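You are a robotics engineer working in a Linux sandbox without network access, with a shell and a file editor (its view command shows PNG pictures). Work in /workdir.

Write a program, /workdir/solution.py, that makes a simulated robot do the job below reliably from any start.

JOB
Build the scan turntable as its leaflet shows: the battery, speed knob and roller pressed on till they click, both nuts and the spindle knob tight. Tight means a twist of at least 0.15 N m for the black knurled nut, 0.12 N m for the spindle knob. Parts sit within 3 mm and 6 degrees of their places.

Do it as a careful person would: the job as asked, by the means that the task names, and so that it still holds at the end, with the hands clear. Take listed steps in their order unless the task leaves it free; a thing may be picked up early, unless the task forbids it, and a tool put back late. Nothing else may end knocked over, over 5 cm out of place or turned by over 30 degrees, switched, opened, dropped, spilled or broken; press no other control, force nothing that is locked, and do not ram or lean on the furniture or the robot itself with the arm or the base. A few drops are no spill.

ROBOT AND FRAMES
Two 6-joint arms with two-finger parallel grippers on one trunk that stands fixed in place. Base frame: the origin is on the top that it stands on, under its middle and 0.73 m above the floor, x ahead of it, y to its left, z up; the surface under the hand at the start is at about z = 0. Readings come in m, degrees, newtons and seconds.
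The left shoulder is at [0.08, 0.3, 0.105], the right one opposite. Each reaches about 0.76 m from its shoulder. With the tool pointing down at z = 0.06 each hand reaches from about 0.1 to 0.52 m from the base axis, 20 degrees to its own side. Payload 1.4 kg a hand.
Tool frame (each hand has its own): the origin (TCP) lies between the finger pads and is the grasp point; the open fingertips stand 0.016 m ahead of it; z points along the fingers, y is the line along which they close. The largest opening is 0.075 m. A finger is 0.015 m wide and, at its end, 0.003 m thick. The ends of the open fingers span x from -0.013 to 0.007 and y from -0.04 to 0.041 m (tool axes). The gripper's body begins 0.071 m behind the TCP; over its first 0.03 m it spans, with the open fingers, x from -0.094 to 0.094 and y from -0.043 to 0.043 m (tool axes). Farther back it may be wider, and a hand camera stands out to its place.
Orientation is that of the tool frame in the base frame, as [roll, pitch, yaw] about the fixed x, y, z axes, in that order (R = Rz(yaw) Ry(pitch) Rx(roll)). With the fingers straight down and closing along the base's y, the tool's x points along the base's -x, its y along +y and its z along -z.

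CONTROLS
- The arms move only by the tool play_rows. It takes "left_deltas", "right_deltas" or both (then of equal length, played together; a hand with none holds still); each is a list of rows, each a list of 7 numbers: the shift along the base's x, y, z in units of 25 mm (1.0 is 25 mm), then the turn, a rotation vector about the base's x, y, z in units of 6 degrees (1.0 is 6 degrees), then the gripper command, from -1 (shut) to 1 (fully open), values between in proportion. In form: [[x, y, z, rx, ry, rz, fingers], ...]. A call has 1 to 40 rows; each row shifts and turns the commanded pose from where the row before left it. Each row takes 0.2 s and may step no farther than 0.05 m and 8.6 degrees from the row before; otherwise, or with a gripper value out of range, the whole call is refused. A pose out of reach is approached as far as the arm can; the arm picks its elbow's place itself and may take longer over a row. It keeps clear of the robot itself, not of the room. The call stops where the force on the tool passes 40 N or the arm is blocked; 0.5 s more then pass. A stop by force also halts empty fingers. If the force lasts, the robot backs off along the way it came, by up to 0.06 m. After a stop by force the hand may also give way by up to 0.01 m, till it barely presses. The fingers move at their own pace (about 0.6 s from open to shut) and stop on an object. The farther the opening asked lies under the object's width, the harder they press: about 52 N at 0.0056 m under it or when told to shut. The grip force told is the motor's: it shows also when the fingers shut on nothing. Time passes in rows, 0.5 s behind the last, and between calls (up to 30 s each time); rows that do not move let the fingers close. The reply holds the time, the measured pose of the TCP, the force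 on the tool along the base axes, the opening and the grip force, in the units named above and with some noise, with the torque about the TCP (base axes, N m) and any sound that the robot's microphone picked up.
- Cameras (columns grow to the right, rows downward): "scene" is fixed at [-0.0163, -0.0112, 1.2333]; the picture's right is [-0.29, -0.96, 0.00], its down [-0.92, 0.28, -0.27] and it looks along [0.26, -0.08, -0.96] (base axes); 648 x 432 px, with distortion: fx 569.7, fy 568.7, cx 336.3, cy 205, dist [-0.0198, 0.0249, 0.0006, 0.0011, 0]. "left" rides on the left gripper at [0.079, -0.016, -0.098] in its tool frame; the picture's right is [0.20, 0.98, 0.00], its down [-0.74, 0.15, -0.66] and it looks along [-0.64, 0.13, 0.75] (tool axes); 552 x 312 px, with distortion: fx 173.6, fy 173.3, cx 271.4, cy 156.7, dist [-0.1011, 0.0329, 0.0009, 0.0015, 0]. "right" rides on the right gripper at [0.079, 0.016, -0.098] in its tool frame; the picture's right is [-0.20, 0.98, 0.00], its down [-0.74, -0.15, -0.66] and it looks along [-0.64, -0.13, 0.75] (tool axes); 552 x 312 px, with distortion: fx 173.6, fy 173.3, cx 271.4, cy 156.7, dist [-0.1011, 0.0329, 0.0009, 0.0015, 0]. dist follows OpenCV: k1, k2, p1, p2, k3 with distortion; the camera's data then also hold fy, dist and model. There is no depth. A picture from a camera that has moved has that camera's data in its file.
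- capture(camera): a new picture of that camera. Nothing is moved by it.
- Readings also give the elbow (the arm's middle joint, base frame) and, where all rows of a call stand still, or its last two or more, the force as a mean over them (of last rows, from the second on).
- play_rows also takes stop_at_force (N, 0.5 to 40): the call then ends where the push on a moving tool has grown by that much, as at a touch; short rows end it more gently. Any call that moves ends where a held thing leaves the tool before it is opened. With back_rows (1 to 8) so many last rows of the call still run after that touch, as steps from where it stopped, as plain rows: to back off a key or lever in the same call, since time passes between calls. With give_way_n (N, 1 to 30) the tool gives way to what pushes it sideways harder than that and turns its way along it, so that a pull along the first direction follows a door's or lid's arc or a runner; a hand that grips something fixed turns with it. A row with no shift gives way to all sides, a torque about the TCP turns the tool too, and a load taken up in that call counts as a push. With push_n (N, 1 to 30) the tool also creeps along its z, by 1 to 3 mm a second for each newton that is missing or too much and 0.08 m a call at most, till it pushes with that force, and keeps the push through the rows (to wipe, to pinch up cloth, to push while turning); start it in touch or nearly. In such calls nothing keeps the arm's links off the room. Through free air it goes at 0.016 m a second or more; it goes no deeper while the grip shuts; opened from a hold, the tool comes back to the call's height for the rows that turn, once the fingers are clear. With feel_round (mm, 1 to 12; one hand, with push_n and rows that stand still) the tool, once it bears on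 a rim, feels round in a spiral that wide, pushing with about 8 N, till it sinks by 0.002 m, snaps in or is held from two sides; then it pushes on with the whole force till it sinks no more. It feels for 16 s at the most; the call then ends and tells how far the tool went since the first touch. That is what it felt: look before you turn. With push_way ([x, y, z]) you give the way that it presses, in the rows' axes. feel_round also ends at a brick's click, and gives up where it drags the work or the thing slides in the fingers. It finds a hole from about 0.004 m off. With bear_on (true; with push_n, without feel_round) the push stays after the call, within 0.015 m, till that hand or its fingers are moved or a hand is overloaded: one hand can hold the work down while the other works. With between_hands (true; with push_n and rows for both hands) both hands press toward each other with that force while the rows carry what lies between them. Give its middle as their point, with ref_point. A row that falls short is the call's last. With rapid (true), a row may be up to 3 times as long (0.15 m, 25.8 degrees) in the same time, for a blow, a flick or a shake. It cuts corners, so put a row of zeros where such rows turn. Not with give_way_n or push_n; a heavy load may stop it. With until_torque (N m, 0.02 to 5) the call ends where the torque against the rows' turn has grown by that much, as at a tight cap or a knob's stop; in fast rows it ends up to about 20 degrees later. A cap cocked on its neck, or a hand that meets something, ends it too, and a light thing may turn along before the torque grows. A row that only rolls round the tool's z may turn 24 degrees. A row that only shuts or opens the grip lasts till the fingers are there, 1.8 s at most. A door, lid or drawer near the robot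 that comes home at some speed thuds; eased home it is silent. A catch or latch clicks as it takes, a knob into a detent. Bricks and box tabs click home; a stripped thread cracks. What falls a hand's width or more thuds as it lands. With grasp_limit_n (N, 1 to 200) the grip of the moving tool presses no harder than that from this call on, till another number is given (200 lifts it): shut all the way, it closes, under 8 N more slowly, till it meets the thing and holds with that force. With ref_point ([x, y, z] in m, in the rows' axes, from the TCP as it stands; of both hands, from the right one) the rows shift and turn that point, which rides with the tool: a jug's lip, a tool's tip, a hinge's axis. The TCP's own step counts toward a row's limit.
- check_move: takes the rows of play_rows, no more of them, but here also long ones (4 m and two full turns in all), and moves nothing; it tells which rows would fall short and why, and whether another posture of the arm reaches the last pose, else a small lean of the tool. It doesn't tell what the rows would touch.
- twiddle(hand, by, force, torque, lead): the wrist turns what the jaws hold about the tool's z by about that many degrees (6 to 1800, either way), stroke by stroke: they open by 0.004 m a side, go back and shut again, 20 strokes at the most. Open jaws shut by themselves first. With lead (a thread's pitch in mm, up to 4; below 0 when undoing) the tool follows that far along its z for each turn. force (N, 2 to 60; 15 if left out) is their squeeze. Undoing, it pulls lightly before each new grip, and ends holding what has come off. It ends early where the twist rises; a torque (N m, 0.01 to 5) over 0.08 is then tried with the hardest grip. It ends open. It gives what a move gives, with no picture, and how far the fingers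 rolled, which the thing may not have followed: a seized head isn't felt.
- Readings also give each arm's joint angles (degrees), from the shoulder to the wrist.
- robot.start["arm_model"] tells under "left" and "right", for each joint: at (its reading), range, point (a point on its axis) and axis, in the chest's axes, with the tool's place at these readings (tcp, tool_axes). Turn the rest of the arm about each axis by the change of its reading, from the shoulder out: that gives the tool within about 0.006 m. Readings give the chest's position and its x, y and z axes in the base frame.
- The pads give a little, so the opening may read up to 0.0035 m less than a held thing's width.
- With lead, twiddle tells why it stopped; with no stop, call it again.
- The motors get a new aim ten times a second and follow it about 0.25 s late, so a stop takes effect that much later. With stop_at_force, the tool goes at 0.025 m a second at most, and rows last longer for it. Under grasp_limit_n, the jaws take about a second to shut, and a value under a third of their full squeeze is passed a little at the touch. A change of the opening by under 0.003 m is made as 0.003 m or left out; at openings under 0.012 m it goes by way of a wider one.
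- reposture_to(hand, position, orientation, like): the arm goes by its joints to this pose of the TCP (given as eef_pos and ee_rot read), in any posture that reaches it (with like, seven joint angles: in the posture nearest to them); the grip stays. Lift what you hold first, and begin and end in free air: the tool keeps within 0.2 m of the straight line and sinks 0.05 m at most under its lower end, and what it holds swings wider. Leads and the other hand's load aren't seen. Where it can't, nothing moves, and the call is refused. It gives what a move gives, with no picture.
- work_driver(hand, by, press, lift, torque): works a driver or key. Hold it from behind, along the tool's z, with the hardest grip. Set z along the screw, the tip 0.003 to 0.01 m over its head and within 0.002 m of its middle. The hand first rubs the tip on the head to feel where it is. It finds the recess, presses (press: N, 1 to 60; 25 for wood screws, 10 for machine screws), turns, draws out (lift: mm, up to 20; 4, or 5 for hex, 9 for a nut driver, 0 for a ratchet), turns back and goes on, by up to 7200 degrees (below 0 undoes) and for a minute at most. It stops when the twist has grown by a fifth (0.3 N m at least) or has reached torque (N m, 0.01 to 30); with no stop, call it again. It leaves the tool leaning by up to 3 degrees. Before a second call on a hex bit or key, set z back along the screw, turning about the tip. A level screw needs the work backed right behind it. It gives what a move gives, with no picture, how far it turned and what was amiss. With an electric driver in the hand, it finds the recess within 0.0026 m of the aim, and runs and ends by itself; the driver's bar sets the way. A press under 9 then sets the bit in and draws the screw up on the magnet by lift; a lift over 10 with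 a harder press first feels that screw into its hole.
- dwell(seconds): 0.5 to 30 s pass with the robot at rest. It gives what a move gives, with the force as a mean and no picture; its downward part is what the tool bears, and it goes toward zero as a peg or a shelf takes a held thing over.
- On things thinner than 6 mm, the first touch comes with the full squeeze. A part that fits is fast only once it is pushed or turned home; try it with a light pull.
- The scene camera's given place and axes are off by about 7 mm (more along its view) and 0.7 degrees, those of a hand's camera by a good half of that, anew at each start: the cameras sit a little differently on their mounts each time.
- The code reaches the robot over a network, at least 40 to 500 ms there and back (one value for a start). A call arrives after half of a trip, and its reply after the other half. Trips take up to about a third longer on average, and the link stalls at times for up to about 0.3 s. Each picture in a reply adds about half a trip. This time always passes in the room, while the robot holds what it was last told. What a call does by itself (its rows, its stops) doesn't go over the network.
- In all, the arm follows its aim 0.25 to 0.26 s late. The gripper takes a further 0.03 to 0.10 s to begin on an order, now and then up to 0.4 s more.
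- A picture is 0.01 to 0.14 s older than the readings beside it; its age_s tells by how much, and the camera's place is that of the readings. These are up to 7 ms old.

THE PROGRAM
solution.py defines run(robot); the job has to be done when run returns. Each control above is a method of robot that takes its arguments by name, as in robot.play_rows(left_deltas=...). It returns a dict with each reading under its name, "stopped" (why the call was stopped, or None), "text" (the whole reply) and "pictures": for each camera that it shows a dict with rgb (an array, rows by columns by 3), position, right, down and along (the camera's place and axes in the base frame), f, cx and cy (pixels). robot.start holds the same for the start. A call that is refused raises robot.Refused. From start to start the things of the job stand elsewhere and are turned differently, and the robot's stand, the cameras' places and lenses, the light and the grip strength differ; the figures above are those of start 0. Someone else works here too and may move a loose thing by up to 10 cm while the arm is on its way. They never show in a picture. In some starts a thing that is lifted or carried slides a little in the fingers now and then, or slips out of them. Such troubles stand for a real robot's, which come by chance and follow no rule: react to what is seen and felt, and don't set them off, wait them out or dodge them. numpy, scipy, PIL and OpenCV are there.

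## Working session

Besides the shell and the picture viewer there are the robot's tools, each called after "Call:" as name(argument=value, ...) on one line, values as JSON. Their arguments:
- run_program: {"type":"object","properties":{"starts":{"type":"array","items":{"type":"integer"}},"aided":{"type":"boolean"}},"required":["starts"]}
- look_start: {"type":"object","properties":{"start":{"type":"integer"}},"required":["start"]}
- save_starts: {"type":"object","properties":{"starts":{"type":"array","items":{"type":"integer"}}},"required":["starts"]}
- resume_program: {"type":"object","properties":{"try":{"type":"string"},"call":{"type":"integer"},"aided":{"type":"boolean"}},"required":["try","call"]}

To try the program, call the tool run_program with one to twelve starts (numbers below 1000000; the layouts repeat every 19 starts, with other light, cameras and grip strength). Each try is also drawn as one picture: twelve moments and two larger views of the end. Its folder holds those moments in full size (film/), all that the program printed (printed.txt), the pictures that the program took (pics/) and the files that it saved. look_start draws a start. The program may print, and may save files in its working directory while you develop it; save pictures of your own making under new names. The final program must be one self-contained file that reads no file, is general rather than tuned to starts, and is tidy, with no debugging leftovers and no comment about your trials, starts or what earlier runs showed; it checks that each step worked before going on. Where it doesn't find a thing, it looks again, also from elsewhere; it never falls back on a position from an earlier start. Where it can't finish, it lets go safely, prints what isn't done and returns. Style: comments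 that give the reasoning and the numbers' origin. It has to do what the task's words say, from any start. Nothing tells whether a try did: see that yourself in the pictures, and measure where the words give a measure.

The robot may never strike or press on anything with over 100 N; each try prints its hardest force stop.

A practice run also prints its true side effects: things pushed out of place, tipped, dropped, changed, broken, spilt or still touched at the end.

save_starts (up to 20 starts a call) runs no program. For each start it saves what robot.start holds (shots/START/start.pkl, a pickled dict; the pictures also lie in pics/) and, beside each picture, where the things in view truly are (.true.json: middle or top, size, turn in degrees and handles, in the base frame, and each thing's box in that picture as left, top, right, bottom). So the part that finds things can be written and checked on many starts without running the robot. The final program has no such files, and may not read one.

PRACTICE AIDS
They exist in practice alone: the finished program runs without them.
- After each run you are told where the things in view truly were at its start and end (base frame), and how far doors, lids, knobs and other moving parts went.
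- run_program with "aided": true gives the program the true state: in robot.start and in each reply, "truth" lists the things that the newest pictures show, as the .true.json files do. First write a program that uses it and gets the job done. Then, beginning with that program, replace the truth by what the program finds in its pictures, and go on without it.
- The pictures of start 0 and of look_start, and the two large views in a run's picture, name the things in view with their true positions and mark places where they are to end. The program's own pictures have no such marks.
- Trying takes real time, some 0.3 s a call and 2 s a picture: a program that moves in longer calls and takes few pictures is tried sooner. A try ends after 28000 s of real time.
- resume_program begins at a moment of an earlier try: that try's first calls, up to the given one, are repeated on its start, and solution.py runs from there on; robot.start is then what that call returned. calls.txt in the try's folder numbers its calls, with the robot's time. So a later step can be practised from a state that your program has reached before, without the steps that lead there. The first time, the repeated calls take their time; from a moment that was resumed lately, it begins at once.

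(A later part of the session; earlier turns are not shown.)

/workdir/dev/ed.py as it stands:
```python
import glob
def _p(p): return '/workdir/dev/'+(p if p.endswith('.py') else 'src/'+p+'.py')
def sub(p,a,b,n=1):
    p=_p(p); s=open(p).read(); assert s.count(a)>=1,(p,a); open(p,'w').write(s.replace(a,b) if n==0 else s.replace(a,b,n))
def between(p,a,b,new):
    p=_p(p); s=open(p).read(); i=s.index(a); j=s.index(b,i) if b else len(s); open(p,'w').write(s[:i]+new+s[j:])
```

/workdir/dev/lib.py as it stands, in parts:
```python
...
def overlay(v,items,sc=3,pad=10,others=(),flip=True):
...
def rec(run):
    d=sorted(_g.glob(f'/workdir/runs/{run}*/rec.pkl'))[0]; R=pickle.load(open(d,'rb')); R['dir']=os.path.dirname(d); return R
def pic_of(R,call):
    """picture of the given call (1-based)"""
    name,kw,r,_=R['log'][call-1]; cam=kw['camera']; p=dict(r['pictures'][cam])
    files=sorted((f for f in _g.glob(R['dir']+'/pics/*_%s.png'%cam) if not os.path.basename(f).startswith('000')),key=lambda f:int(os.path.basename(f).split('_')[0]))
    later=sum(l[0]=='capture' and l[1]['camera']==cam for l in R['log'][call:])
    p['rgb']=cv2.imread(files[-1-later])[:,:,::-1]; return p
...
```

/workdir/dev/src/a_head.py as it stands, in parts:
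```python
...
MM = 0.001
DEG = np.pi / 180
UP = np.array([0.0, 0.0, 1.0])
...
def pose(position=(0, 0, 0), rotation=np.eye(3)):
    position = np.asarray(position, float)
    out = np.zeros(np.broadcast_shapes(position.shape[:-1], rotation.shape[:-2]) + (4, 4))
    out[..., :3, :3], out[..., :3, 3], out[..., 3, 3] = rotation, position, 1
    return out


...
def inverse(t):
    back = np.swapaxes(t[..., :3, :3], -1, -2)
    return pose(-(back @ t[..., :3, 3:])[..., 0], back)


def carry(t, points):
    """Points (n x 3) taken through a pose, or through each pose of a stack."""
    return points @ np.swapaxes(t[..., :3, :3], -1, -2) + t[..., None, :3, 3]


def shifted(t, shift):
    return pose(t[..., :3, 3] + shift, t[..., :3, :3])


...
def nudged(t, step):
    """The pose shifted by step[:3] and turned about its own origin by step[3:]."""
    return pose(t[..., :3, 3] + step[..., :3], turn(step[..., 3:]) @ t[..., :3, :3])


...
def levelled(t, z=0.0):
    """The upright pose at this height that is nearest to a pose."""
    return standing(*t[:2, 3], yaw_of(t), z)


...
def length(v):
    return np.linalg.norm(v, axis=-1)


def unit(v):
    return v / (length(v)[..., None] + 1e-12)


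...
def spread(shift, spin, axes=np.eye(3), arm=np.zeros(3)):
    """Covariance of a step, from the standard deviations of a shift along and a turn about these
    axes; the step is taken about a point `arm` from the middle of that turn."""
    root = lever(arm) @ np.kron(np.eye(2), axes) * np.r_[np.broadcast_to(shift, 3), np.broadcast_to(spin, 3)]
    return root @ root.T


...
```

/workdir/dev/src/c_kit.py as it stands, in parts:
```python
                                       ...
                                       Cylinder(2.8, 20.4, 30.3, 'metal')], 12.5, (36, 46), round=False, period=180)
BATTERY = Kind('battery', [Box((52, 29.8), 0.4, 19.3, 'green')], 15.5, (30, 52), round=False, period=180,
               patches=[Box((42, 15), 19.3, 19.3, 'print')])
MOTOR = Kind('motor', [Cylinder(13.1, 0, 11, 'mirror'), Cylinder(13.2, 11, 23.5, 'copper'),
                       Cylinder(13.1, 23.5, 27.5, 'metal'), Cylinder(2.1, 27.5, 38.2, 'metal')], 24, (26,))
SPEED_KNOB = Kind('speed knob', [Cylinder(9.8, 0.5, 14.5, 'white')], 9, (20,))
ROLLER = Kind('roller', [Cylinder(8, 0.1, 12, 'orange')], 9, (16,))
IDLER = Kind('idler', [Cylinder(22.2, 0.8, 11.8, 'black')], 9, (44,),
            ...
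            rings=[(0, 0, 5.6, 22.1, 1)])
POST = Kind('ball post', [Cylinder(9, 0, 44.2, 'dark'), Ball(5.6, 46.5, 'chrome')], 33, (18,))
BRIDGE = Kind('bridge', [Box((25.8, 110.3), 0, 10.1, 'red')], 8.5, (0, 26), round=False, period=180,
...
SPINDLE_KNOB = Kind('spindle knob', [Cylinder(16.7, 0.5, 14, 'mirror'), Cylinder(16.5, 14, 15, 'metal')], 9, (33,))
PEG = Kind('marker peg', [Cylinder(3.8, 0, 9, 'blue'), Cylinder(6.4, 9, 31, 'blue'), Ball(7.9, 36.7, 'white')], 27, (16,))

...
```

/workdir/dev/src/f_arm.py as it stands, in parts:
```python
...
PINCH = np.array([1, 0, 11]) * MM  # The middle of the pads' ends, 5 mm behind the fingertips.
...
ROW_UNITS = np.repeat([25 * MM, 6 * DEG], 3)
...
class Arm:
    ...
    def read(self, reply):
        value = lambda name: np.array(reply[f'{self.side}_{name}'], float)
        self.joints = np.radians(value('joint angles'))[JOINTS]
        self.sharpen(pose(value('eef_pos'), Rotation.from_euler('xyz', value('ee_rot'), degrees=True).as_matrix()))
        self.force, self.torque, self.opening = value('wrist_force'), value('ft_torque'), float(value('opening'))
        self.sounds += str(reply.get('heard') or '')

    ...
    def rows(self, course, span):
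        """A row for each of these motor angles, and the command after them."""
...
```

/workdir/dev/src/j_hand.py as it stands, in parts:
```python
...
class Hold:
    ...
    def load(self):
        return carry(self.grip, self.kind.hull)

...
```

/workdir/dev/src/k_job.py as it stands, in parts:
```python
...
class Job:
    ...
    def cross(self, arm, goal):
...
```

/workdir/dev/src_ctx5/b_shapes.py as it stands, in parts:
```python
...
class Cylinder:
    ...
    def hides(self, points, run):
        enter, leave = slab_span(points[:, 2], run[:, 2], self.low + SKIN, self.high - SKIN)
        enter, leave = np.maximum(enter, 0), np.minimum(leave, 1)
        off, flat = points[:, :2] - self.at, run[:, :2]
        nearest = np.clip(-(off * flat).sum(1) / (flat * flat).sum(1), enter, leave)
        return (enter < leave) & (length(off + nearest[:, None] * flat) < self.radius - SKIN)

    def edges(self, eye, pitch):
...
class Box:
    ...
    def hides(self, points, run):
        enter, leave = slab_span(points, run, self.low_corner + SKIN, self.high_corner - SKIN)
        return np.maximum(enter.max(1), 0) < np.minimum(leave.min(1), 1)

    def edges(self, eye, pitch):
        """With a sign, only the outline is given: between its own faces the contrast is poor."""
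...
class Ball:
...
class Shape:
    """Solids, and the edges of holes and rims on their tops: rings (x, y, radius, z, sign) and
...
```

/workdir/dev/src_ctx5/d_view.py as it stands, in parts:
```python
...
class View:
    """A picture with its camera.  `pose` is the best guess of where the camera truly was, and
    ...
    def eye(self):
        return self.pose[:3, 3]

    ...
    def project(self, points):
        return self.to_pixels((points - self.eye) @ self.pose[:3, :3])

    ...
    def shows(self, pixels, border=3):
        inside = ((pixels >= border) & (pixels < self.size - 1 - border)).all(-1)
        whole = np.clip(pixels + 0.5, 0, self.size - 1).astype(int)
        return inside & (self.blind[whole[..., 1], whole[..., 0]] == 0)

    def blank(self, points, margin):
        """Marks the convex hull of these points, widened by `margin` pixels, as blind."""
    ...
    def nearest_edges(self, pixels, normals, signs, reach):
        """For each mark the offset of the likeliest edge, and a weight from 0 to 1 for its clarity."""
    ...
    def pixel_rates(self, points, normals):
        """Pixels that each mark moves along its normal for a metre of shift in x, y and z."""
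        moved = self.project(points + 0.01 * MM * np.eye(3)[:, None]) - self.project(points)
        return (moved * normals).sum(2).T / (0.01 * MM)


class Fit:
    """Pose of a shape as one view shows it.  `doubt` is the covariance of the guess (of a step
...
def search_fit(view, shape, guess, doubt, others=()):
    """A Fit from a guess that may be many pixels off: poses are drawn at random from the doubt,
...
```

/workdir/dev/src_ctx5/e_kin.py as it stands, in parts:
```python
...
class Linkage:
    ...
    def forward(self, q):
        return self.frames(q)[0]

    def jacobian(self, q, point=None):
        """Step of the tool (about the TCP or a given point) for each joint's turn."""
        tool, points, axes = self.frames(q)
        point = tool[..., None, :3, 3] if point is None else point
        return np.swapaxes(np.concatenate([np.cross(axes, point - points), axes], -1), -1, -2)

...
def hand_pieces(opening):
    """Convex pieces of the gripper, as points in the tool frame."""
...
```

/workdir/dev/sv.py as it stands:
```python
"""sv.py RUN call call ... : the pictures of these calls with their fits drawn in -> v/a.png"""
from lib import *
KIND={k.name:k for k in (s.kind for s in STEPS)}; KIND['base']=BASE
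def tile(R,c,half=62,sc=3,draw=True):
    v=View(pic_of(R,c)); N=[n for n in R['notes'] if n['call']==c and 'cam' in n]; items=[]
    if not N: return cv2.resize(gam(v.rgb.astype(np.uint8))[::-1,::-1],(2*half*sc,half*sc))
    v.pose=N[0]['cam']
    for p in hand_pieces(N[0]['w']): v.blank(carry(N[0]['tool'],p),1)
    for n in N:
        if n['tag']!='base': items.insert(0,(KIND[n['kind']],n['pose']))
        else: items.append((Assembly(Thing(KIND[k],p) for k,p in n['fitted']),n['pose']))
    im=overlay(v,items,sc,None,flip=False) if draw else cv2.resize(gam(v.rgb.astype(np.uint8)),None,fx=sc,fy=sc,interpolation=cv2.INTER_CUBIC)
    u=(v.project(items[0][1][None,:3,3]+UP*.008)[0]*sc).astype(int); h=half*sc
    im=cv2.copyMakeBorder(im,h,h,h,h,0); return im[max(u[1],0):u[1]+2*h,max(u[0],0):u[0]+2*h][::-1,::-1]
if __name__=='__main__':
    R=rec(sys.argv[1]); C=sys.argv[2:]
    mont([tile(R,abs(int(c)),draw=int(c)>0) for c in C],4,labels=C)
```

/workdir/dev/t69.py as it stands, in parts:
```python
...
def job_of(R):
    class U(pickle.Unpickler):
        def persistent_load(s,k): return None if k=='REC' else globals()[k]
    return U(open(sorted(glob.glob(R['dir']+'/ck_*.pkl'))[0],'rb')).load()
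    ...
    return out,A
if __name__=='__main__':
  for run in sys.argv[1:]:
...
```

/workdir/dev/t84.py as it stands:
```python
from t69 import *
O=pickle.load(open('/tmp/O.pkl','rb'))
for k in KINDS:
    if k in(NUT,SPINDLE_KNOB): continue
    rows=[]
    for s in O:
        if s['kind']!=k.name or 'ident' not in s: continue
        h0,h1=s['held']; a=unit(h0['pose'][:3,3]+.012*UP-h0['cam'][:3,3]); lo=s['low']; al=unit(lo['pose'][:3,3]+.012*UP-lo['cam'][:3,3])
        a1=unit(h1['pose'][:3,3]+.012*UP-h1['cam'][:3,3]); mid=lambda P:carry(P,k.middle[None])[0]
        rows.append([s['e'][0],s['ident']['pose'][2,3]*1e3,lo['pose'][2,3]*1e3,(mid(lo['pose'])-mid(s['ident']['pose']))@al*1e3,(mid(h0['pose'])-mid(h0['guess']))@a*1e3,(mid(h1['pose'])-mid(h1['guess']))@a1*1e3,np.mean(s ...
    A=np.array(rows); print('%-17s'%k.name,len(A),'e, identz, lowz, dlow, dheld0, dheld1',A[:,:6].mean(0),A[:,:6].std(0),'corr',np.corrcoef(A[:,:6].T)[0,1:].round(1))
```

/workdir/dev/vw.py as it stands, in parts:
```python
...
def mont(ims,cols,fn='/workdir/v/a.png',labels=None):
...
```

```bash
cd /workdir/dev; sed -i "s/h0,h1=s\['held'\];/h0,h1=s['held'][:2];/; s/np.corrcoef(A\[:,:6\].T)\[0,1:\].round(1))/np.corrcoef(A[:,:6].T)[0,1:].round(1),flush=True)/" t84.py; python t84.py; python sv.py 032_start31 $(python - <<'E'
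from lib import *
R=rec('032_start31'); print(*[n['call'] for n in R['notes'] if n['tag'] in('low','held') and 131<n['call']<150]) 
E
) -143 -146
```

```text
speed controller  24 e, identz, lowz, dlow, dheld0, dheld1 [-0.3  0.2  0.7 -0.5 -0.2 -0.9] [0.8 1.  1.  0.5 0.5 0.3] corr [ 0.3  0.2 -0.1 -0.3  0.6]
battery           26 e, identz, lowz, dlow, dheld0, dheld1 [-2.5 -1.8 -1.  -0.5  0.  -1.2] [1.7 1.1 1.2 0.8 0.7 0.7] corr [ 0.3  0.2 -0.  -0.6  0.2]
motor             24 e, identz, lowz, dlow, dheld0, dheld1 [-2.8 -0.7 -1.2  1.1  0.1 -0.1] [2.2 1.9 1.6 2.7 0.4 0.3] corr [ 0.2  0.8 -0.4 -0.1  0. ]
speed knob        25 e, identz, lowz, dlow, dheld0, dheld1 [-0.1 -0.5  0.5 -0.8 -0.2 -0.3] [1.4 1.1 1.5 1.4 0.3 0.2] corr [ 0.3  0.5 -0.7 -0.3 -0.2]
roller            22 e, identz, lowz, dlow, dheld0, dheld1 [-1.7 -1.2 -0.3 -0.3 -0.1 -0.1] [1.7 0.5 1.1 0.8 0.3 0.1] corr [-0.   0.5 -0.6  0.1  0.1]
idler             22 e, identz, lowz, dlow, dheld0, dheld1 [-0.6 -0.4  0.2 -0.1 -0.3  0. ] [0.4 0.9 1.1 0.5 0.3 0.3] corr [ 0.4  0.6 -0.2  0.1  0.1]
drum              22 e, identz, lowz, dlow, dheld0, dheld1 [ 0.   0.4  1.1 -0.1 -0.3 -0.2] [0.7 1.  1.2 0.7 0.6 0.3] corr [-0.1 -0.1  0.3 -0.3 -0.1]
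ball post         64 e, identz, lowz, dlow, dheld0, dheld1 [-1.4 -0.8  0.2 -0.7 -0.2 -0.2] [1.2 0.9 1.  0.8 0.3 0.3] corr [ 0.5  0.5 -0.2 -0.1 -0.1]
bridge            21 e, identz, lowz, dlow, dheld0, dheld1 [-0.5 -0.3  0.5 -0.3 -0.4 -0.8] [0.7 1.  1.  0.7 0.5 0.2] corr [ 0.2  0.1 -0.2 -0.4 -0. ]
platter           18 e, identz, lowz, dlow, dheld0, dheld1 [ 0.4  0.6  1.1 -1.  -0.2 -0.1] [0.8 0.8 0.7 1.  0.3 0.1] corr [-0.3 -0.3 -0.1 -0.6 -0.1]
marker peg        51 e, identz, lowz, dlow, dheld0, dheld1 [-2.2 -1.1 -0.5 -0.2 -0.2 -0.1] [1.5 0.7 1.  0.8 0.3 0.2] corr [ 0.3  0.5 -0.4  0.2  0.4]Traceback (most recent call last):
  File "/workdir/dev/sv.py", line 17, in <module>
    mont([tile(R,abs(int(c)),draw=int(c)>0) for c in C],4,labels=C)
          ~~~~^^^^^^^^^^^^^^^^^^^^^^^^^^^^^
  File "/workdir/dev/sv.py", line 5, in tile
    v=View(pic_of(R,c)); N=[n for n in R['notes'] if n['call']==c and 'cam' in n]; items=[]
           ~~~~~~^^^^^
  File "/workdir/dev/lib.py", line 19, in pic_of
    name,kw,r,_=R['log'][call-1]; cam=kw['camera']; p=dict(r['pictures'][cam])
                                      ~~^^^^^^^^^^
KeyError: 'camera'
```

```bash
cd /workdir/dev; cat > t85.py <<'E'
"""pick-up pictures with the pose that the insertion proved (along the line of sight)"""
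from t69 import *
O=pickle.load(open('/tmp/O.pkl','rb')); RC={}
def view_of(s,n):
    R=RC.get(s['run']) or RC.setdefault(s['run'],rec(s['run'])); v=View(pic_of(R,n['call'])); v.pose=n['cam']
    for p in hand_pieces(n['w']): v.blank(carry(n['tool'],p),3)
    return v
def true_low(s):
    k=KIND[s['kind']]; h0,h1=s['held'][:2]; lo=s['low']; mid=lambda P:carry(P,k.middle[None])[0]
    a=unit(h0['pose'][:3,3]+.012*UP-h0['cam'][:3,3]); al=unit(lo['pose'][:3,3]+.012*UP-lo['cam'][:3,3])
    d=(mid(h0['pose'])-mid(h0['guess']))@a+s['e'][0]*MM
    return shifted(lo['pose'],al*d),al
if __name__=='__main__':
    T=[]
    for name in sys.argv[1:]:
        S=[s for s in O if s['kind']==name and 'ident' in s]
        for s in S[1::len(S)//4][:4]:
            v=view_of(s,s['low']); P,_=true_low(s); k=KIND[name]; sc=5 if k.radius<.02 else 3; half=180//sc
            im=overlay(v,[(k,P)],sc,None,flip=False); u=(v.project(carry(P,k.middle[None]))[0]*sc).astype(int); h=half*sc
            im=cv2.copyMakeBorder(im,h,h,h,h,0)[u[1]:u[1]+2*h,u[0]:u[0]+2*h][::-1,::-1].copy(); cv2.putText(im,'e %.1f'%s['e'][0],(5,15),0,.5,(255,255,0)); T.append(im)
    mont(T,4)
E
python t85.py motor battery "marker peg"
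```

```text
(no output)
```

View /workdir/v/a.png

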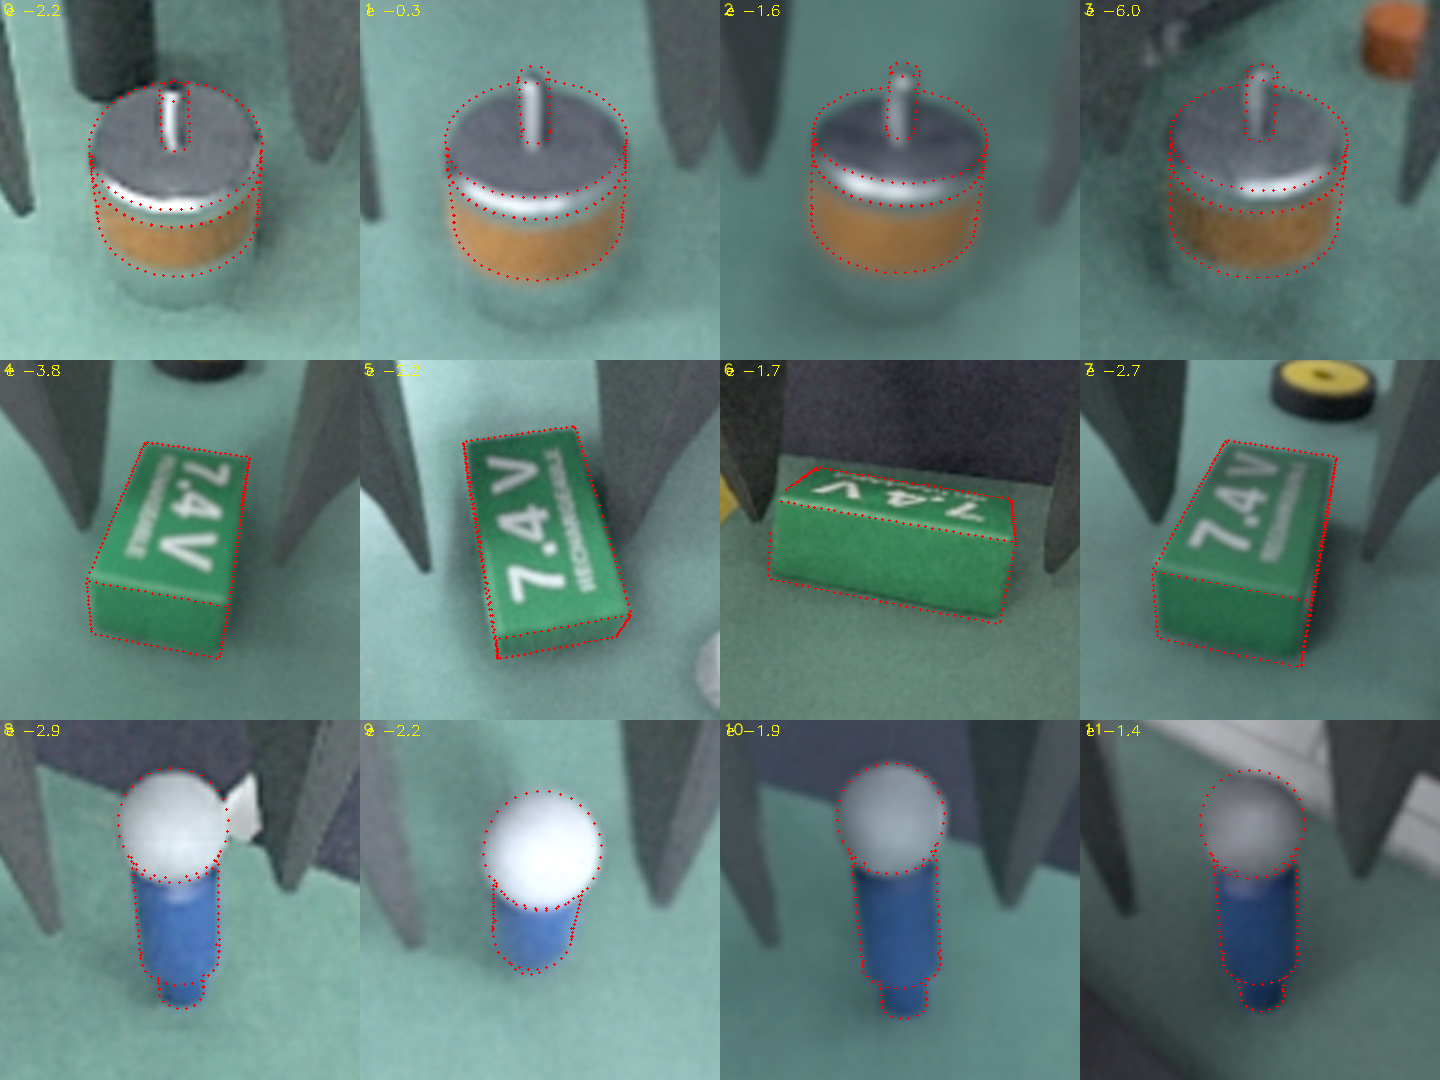

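```bash
cd /workdir/dev; cat > t86.py <<'E'
"""refit sizes with the depth held at what the insertion proved"""
from t85 import *
M={'motor':(lambda p:Shape([Cylinder(13.1,0,p[0],'mirror'),Cylinder(p[1],p[0],p[2],'copper'),Cylinder(p[3],p[2],p[4],'metal'),Cylinder(p[5],p[4],p[6],'metal')]),[11,13.2,23.5,13.1,27.5,2.1,38.2]),
 'battery':(lambda p:Shape([Box((p[0],p[1]),p[2],p[3],'green')]),[52,29.8,.4,19.3]),
 'marker peg':(lambda p:Shape([Cylinder(p[0],p[6],p[1],'blue'),Cylinder(p[2],p[1],p[3],'blue'),Ball(p[4],p[5],'white')]),[3.8,9,6.4,31,7.9,36.7,0]),
 'roller':(lambda p:Shape([Cylinder(p[0],p[1],p[2],'orange')]),[8,.1,12]),
 'speed knob':(lambda p:Shape([Cylinder(p[0],p[1],p[2],'white')]),[9.8,.5,14.5]),
 'ball post':(lambda p:Shape([Cylinder(p[0],p[4],p[1],'dark'),Ball(p[2],p[3],'chrome')]),[9,44.2,5.6,46.5,0])}
def raw(sh,eye): return np.vstack([e for so in sh.solids if so.colour!='mirror' for e in so.edges(eye,sh.pitch)])
for name in sys.argv[1:]:
    mk,p0=M[name]; p0=np.array(p0,float); p=p0.copy(); S=[s for s in O if s['kind']==name and 'ident' in s]; med=np.median([s['e'][0] for s in S]); S=[s for s in S if abs(s['e'][0]-med)<4.5]
    D=[[view_of(s,s['low']),*true_low(s)] for s in S]
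    for it in range(6):
        sh=mk(p); H=np.diag(1/np.array([.4]*len(p))**2); g=H@(p0-p); loc=[]; alt=[mk(p+1e-3*e) for e in np.eye(len(p))]
        for d in D:
            v,P,al=d; eye=carry(inverse(P),v.eye[None])[0]; rows=raw(sh,eye); pts=carry(P,rows[:,:3]); px=v.project(pts); ok=~sh.hides(rows[:,:3],eye)&v.shows(px)
            nr=unit(v.project(pts+.1*MM*rows[:,3:6]@P[:3,:3].T)-px)[:,::-1]*[-1,1]; A=[raw(a,eye) for a in alt]
            if any(len(a)!=len(rows) for a in A): loc.append(None); continue
            off,cl=v.nearest_edges(px[ok],nr[ok],rows[ok,6],2); J=np.array([((v.project(carry(P,a[:,:3]))-px)*nr).sum(1)[ok]/1e-3 for a in A]).T
            y=unit(np.cross(UP,al)); B=np.array([y,np.cross(y,al),al]); K=v.pixel_rates(pts[ok],nr[ok])@B.T*MM; w=cl/(1+(off/.6)**2)/(.35**2*4)
            Kk=np.linalg.inv(K.T@(w[:,None]*K)+np.diag([.01,.01,1e4])); JK=J.T@(w[:,None]*K); H+=J.T@(w[:,None]*J)-JK@Kk@JK.T; g+=J.T@(w*off)-JK@Kk@K.T@(w*off); loc.append((Kk,K.T@(w*off),JK,B))
        dp=np.linalg.solve(H,g); p+=dp
        for d,l in zip(D,loc):
            if l: d[1]=shifted(d[1],l[0]@(l[1]-l[2].T@dp)@l[3]*MM)
    np.set_printoptions(precision=2); print(name,len(S),sum(l is not None for l in loc),p0,'>',p,'sd',np.sqrt(np.diag(np.linalg.inv(H))))
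E
python t86.py motor battery "marker peg" roller "speed knob" "ball post"
```

```text
motor 23 23 [11.  13.2 23.5 13.1 27.5  2.1 38.2] > [12.1  13.16 23.26 13.19 26.54  1.94 37.85] sd [0.21 0.03 0.2  0.02 0.2  0.03 0.19]
battery 26 26 [52.  29.8  0.4 19.3] > [51.4  29.4   0.38 18.58] sd [0.08 0.04 0.26 0.24]
marker peg 49 49 [ 3.8  9.   6.4 31.   7.9 36.7  0. ] > [ 3.8   9.    6.26 31.12  7.75 36.12  0.19] sd [0.03 0.21 0.02 0.19 0.02 0.18 0.22]
roller 22 22 [ 8.   0.1 12. ] > [ 7.92  0.26 11.71] sd [0.02 0.29 0.27]
speed knob 24 24 [ 9.8  0.5 14.5] > [ 9.86  0.59 14.13] sd [0.02 0.29 0.27]
ball post 64 64 [ 9.  44.2  5.6 46.5  0. ] > [ 8.86 44.35  5.44 47.12  0.53] sd [0.02 0.2  0.02 0.2  0.26]
```

```bash
cd /workdir/dev; python - <<'E'
from ed import *
sub('c_kit',"[Box((52, 29.8), 0.4, 19.3, 'green')]","[Box((51.4, 29.4), 0.8, 19, 'green')]")
sub('c_kit',"patches=[Box((42, 15), 19.3, 19.3, 'print')]","patches=[Box((42, 15), 19, 19, 'print')]")
sub('c_kit',"""[Cylinder(13.1, 0, 11, 'mirror'), Cylinder(13.2, 11, 23.5, 'copper'),
                       Cylinder(13.1, 23.5, 27.5, 'metal'), Cylinder(2.1, 27.5, 38.2, 'metal')]""","""[Cylinder(13.1, 0, 12.1, 'mirror'), Cylinder(13.2, 12.1, 23.3, 'copper'),
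                       Cylinder(13.2, 23.3, 26.5, 'metal'), Cylinder(1.9, 26.5, 37.9, 'metal')]""")
sub('c_kit',"[Cylinder(8, 0.1, 12, 'orange')]","[Cylinder(7.9, 0.4, 11.8, 'orange')]")
sub('c_kit',"[Cylinder(9, 0, 44.2, 'dark'), Ball(5.6, 46.5, 'chrome')]","[Cylinder(8.85, 0.3, 44.1, 'dark'), Ball(5.45, 46.9, 'chrome')]")
sub('c_kit',"[Cylinder(3.8, 0, 9, 'blue'), Cylinder(6.4, 9, 31, 'blue'), Ball(7.9, 36.7, 'white')], 27, (16,))","[Cylinder(3.8, 0.2, 9, 'blue'), Cylinder(6.25, 9, 31, 'blue'), Ball(7.75, 36.1, 'white')], 27, (15,))")
E
cat > t87.py <<'E'
"""the chain ident > low > held again, against what the insertion proved"""
from t85 import *
def chain(s,zsd=1.5,low=.7):
    k=KIND[s['kind']]; n=s['ident']; lo=s['low']; h0=s['held'][0]
    f=Fit(view_of(s,n),k,levelled(n['guess']),spread(np.array([5,5,zsd])*MM,np.array([.3,.3,.01 if k.period==15 else 9])*DEG),start=n['pose'])
    g=search_fit(view_of(s,lo),k,f.pose,f.doubt+spread(low*MM,.2*DEG))
    guess=h0['guess']@inverse(lo['pose'])@g.pose; grip=inverse(h0['tool'])@guess; grip[1,3]-=carry(grip,k.level*UP[None])[0,1]; guess=h0['tool']@grip
    doubt=spread(np.array([1.2,.4,.7])*MM,np.array([.4,.4,.8])*DEG,h0['tool'][:3,:3],guess[:3,3]-carry(h0['tool'],PINCH[None])[0])
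    h=Fit(view_of(s,h0),k,guess,doubt); d=(carry(h.pose,k.middle[None])-carry(h0['pose'],k.middle[None]))[0]*1e3
    a=unit(h0['pose'][:3,3]+.012*UP-h0['cam'][:3,3]); y=unit(np.cross(UP,a)); x=np.cross(y,a)
    return np.r_[s['e']-[d@a,d@x,d@y],d[2],f.pose[2,3]*1e3,g.pose[2,3]*1e3,f.match,g.match]
if __name__=='__main__':
  np.set_printoptions(precision=2)
  for name in sys.argv[1:]:
    S=[s for s in O if s['kind']==name and 'ident' in s]; med=np.median([s['e'] for s in S],0); S=[s for s in S if length(s['e']-med)<6]
    for kw in {},dict(zsd=.8,low=.5):
        A=np.array([chain(s,**kw) for s in S]); print('%-16s'%name,len(S),kw,'e,dz,iz,lz,m',A.mean(0),'sd',A.std(0)[:3],'was',np.std([s['e'] for s in S],0))
E
python t87.py motor battery "marker peg" roller "speed knob" "ball post" "speed controller" bridge
```

```text
motor            23 {} e,dz,iz,lz,m [-0.18  0.26  0.38  1.74 -0.87 -0.08  0.69  0.81] sd [0.99 1.   1.65] was [1.47 1.1  1.63]
motor            23 {'zsd': 0.8, 'low': 0.5} e,dz,iz,lz,m [-0.12  0.26  0.38  1.78 -0.27 -0.01  0.68  0.81] sd [0.85 1.   1.65] was [1.47 1.1  1.63]
battery          26 {} e,dz,iz,lz,m [-0.27 -0.52  0.27  1.42 -0.01  0.47  0.94  0.92] sd [1.49 0.91 0.94] was [1.68 0.85 0.94]
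battery          26 {'zsd': 0.8, 'low': 0.5} e,dz,iz,lz,m [-0.3  -0.52  0.27  1.41  0.08  0.43  0.93  0.92] sd [1.46 0.91 0.94] was [1.68 0.85 0.94]
marker peg       49 {} e,dz,iz,lz,m [-0.09  0.22  0.59  1.66  0.32  1.26  0.9   0.91] sd [1.42 1.45 1.3 ] was [1.38 1.44 1.31]
marker peg       49 {'zsd': 0.8, 'low': 0.5} e,dz,iz,lz,m [-0.33  0.22  0.59  1.48  0.17  1.02  0.9   0.91] sd [1.32 1.46 1.3 ] was [1.38 1.44 1.31]
roller           22 {} e,dz,iz,lz,m [ 0.09 -1.14  0.63  1.3  -0.21  0.94  0.97  0.91] sd [1.58 1.02 1.02] was [1.66 1.02 1.03]
roller           22 {'zsd': 0.8, 'low': 0.5} e,dz,iz,lz,m [-0.04 -1.15  0.62  1.22 -0.07  0.85  0.97  0.91] sd [1.49 1.02 1.02] was [1.66 1.02 1.03]
speed knob       24 {} e,dz,iz,lz,m [-0.39 -0.56  0.94 -0.01 -0.61  0.28  0.93  0.93] sd [0.99 1.09 1.36] was [0.95 1.09 1.36]
speed knob       24 {'zsd': 0.8, 'low': 0.5} e,dz,iz,lz,m [-0.31 -0.56  0.94  0.05 -0.25  0.37  0.93  0.93] sd [0.95 1.09 1.36] was [0.95 1.09 1.36]
ball post        64 {} e,dz,iz,lz,m [0.29 0.05 0.48 1.33 0.53 1.57 0.92 0.88] sd [1.29 1.37 1.4 ] was [1.19 1.4  1.4 ]
ball post        64 {'zsd': 0.8, 'low': 0.5} e,dz,iz,lz,m [0.   0.05 0.48 1.06 0.26 1.23 0.92 0.88] sd [1.14 1.37 1.41] was [1.19 1.4  1.4 ]
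speed controller 24 {} e,dz,iz,lz,m [-0.28 -0.03  0.25 -0.    0.23  0.67  0.91  0.89] sd [0.78 0.75 0.86] was [0.78 0.75 0.86]
speed controller 24 {'zsd': 0.8, 'low': 0.5} e,dz,iz,lz,m [-0.31 -0.03  0.25 -0.02  0.18  0.62  0.91  0.89] sd [0.76 0.75 0.86] was [0.78 0.75 0.86]
bridge           21 {} e,dz,iz,lz,m [-0.49 -0.03 -0.05 -0.01 -0.25  0.46  0.91  0.89] sd [0.69 0.71 0.79] was [0.68 0.71 0.79]
bridge           21 {'zsd': 0.8, 'low': 0.5} e,dz,iz,lz,m [-0.48 -0.02 -0.05  0.01 -0.16  0.48  0.91  0.88] sd [0.67 0.7  0.79] was [0.68 0.71 0.79]
```

```bash
cd /workdir/dev; cat > t88.py <<'E'
"""is there backlash between the picture and the pecks?"""
from t87 import *
X=[];Y=[];info=[]
def lastdir(R,arm,call,band=.3*DEG):
    """direction of each joint's last movement up to this call"""
    path=[]
    for c in range(call,max(call-8,0),-1):
        name,kw,r,_=R['log'][c-1]
        if name!='play_rows' or arm.side+'_deltas' not in kw: continue
        if not path: arm.read(r); T=arm.motors.forward(arm.joints); path=[arm.joints]
        for row in kw[arm.side+'_deltas'][::-1]:
            T=nudged(T,-np.array(row[:6])*ROW_UNITS); path.append(arm.motors.inverse(T))
    P=np.array(path); d=np.zeros(6)
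    for j in range(6):
        far=np.nonzero(np.abs(P[:,j]-P[0,j])>band)[0]
        if len(far): d[j]=np.sign(P[0,j]-P[far[0],j])
    return d
JJ={}
for s in O:
    if s['kind'] in('nut','spindle knob'): continue
    R=RC.get(s['run']) or RC.setdefault(s['run'],rec(s['run'])); J=JJ.get(s['run']) or JJ.setdefault(s['run'],job_of(R)); arm=[a for a in J.arms if a.side==s['arm']][0]
    med=np.median([t['e'] for t in O if t['kind']==s['kind']],0); e=s['e']-med
    if length(e)>6: continue
    h=s['held'][1]; a=unit(h['pose'][:3,3]+.012*UP-h['cam'][:3,3]); y=unit(np.cross(UP,a)); x=np.cross(y,a); e=e@np.array([a,x,y])
    d0=lastdir(R,arm,h['call']); d1=lastdir(R,arm,h['call']+1+(R['log'][h['call']][0]=='capture')); Jm=arm.link.jacobian(arm.joints,h['pose'][None,:3,3])[:3]
    X.append(np.c_[Jm*d0,Jm*d1,Jm*(s['arm']=='left'),Jm*(s['arm']!='left')]*DEG*1e3); Y.append(e); info.append((d0,d1))
X=np.vstack(X); Y=np.concatenate(Y); np.set_printoptions(precision=2)
print(np.mean(info,0))
for cols in (range(6),range(12),range(24)):
    A=X[:,cols]; C=np.linalg.inv(A.T@A+10*np.eye(A.shape[1])); b=C@A.T@Y; print(b,'\n  +-',np.sqrt(np.diag(C))[:6],'sd',Y.reshape(-1,3).std(0),(Y-A@b).reshape(-1,3).std(0))
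E
python t88.py
```

```text
[[ 0.2  -0.1   0.96 -0.96 -0.19  0.05]
 [-0.28  0.05  1.   -1.   -0.33 -0.28]]
[ 0.1   0.03 -0.01 -0.04  0.06 -0.13] 
  +- [0.01 0.01 0.01 0.02 0.02 0.07] sd [1.13 1.35 0.81] [1.08 1.18 0.78]
[ 0.12  0.03 -0.08 -0.02  0.09 -0.07 -0.12 -0.01  0.08 -0.02 -0.07  0.26] 
  +- [0.01 0.01 0.04 0.06 0.02 0.07] sd [1.13 1.35 0.81] [0.99 1.17 0.76]
[ 0.12  0.03 -0.08 -0.02  0.08 -0.04 -0.08 -0.01  0.04 -0.03 -0.08  0.15 -0.02  0.06 -0.07  0.07 -0.07 -0.14  0.06 -0.04  0.11 -0.04 -0.02 -0.28] 
  +- [0.01 0.01 0.04 0.06 0.02 0.07] sd [1.13 1.35 0.81] [0.98 1.16 0.76]
```

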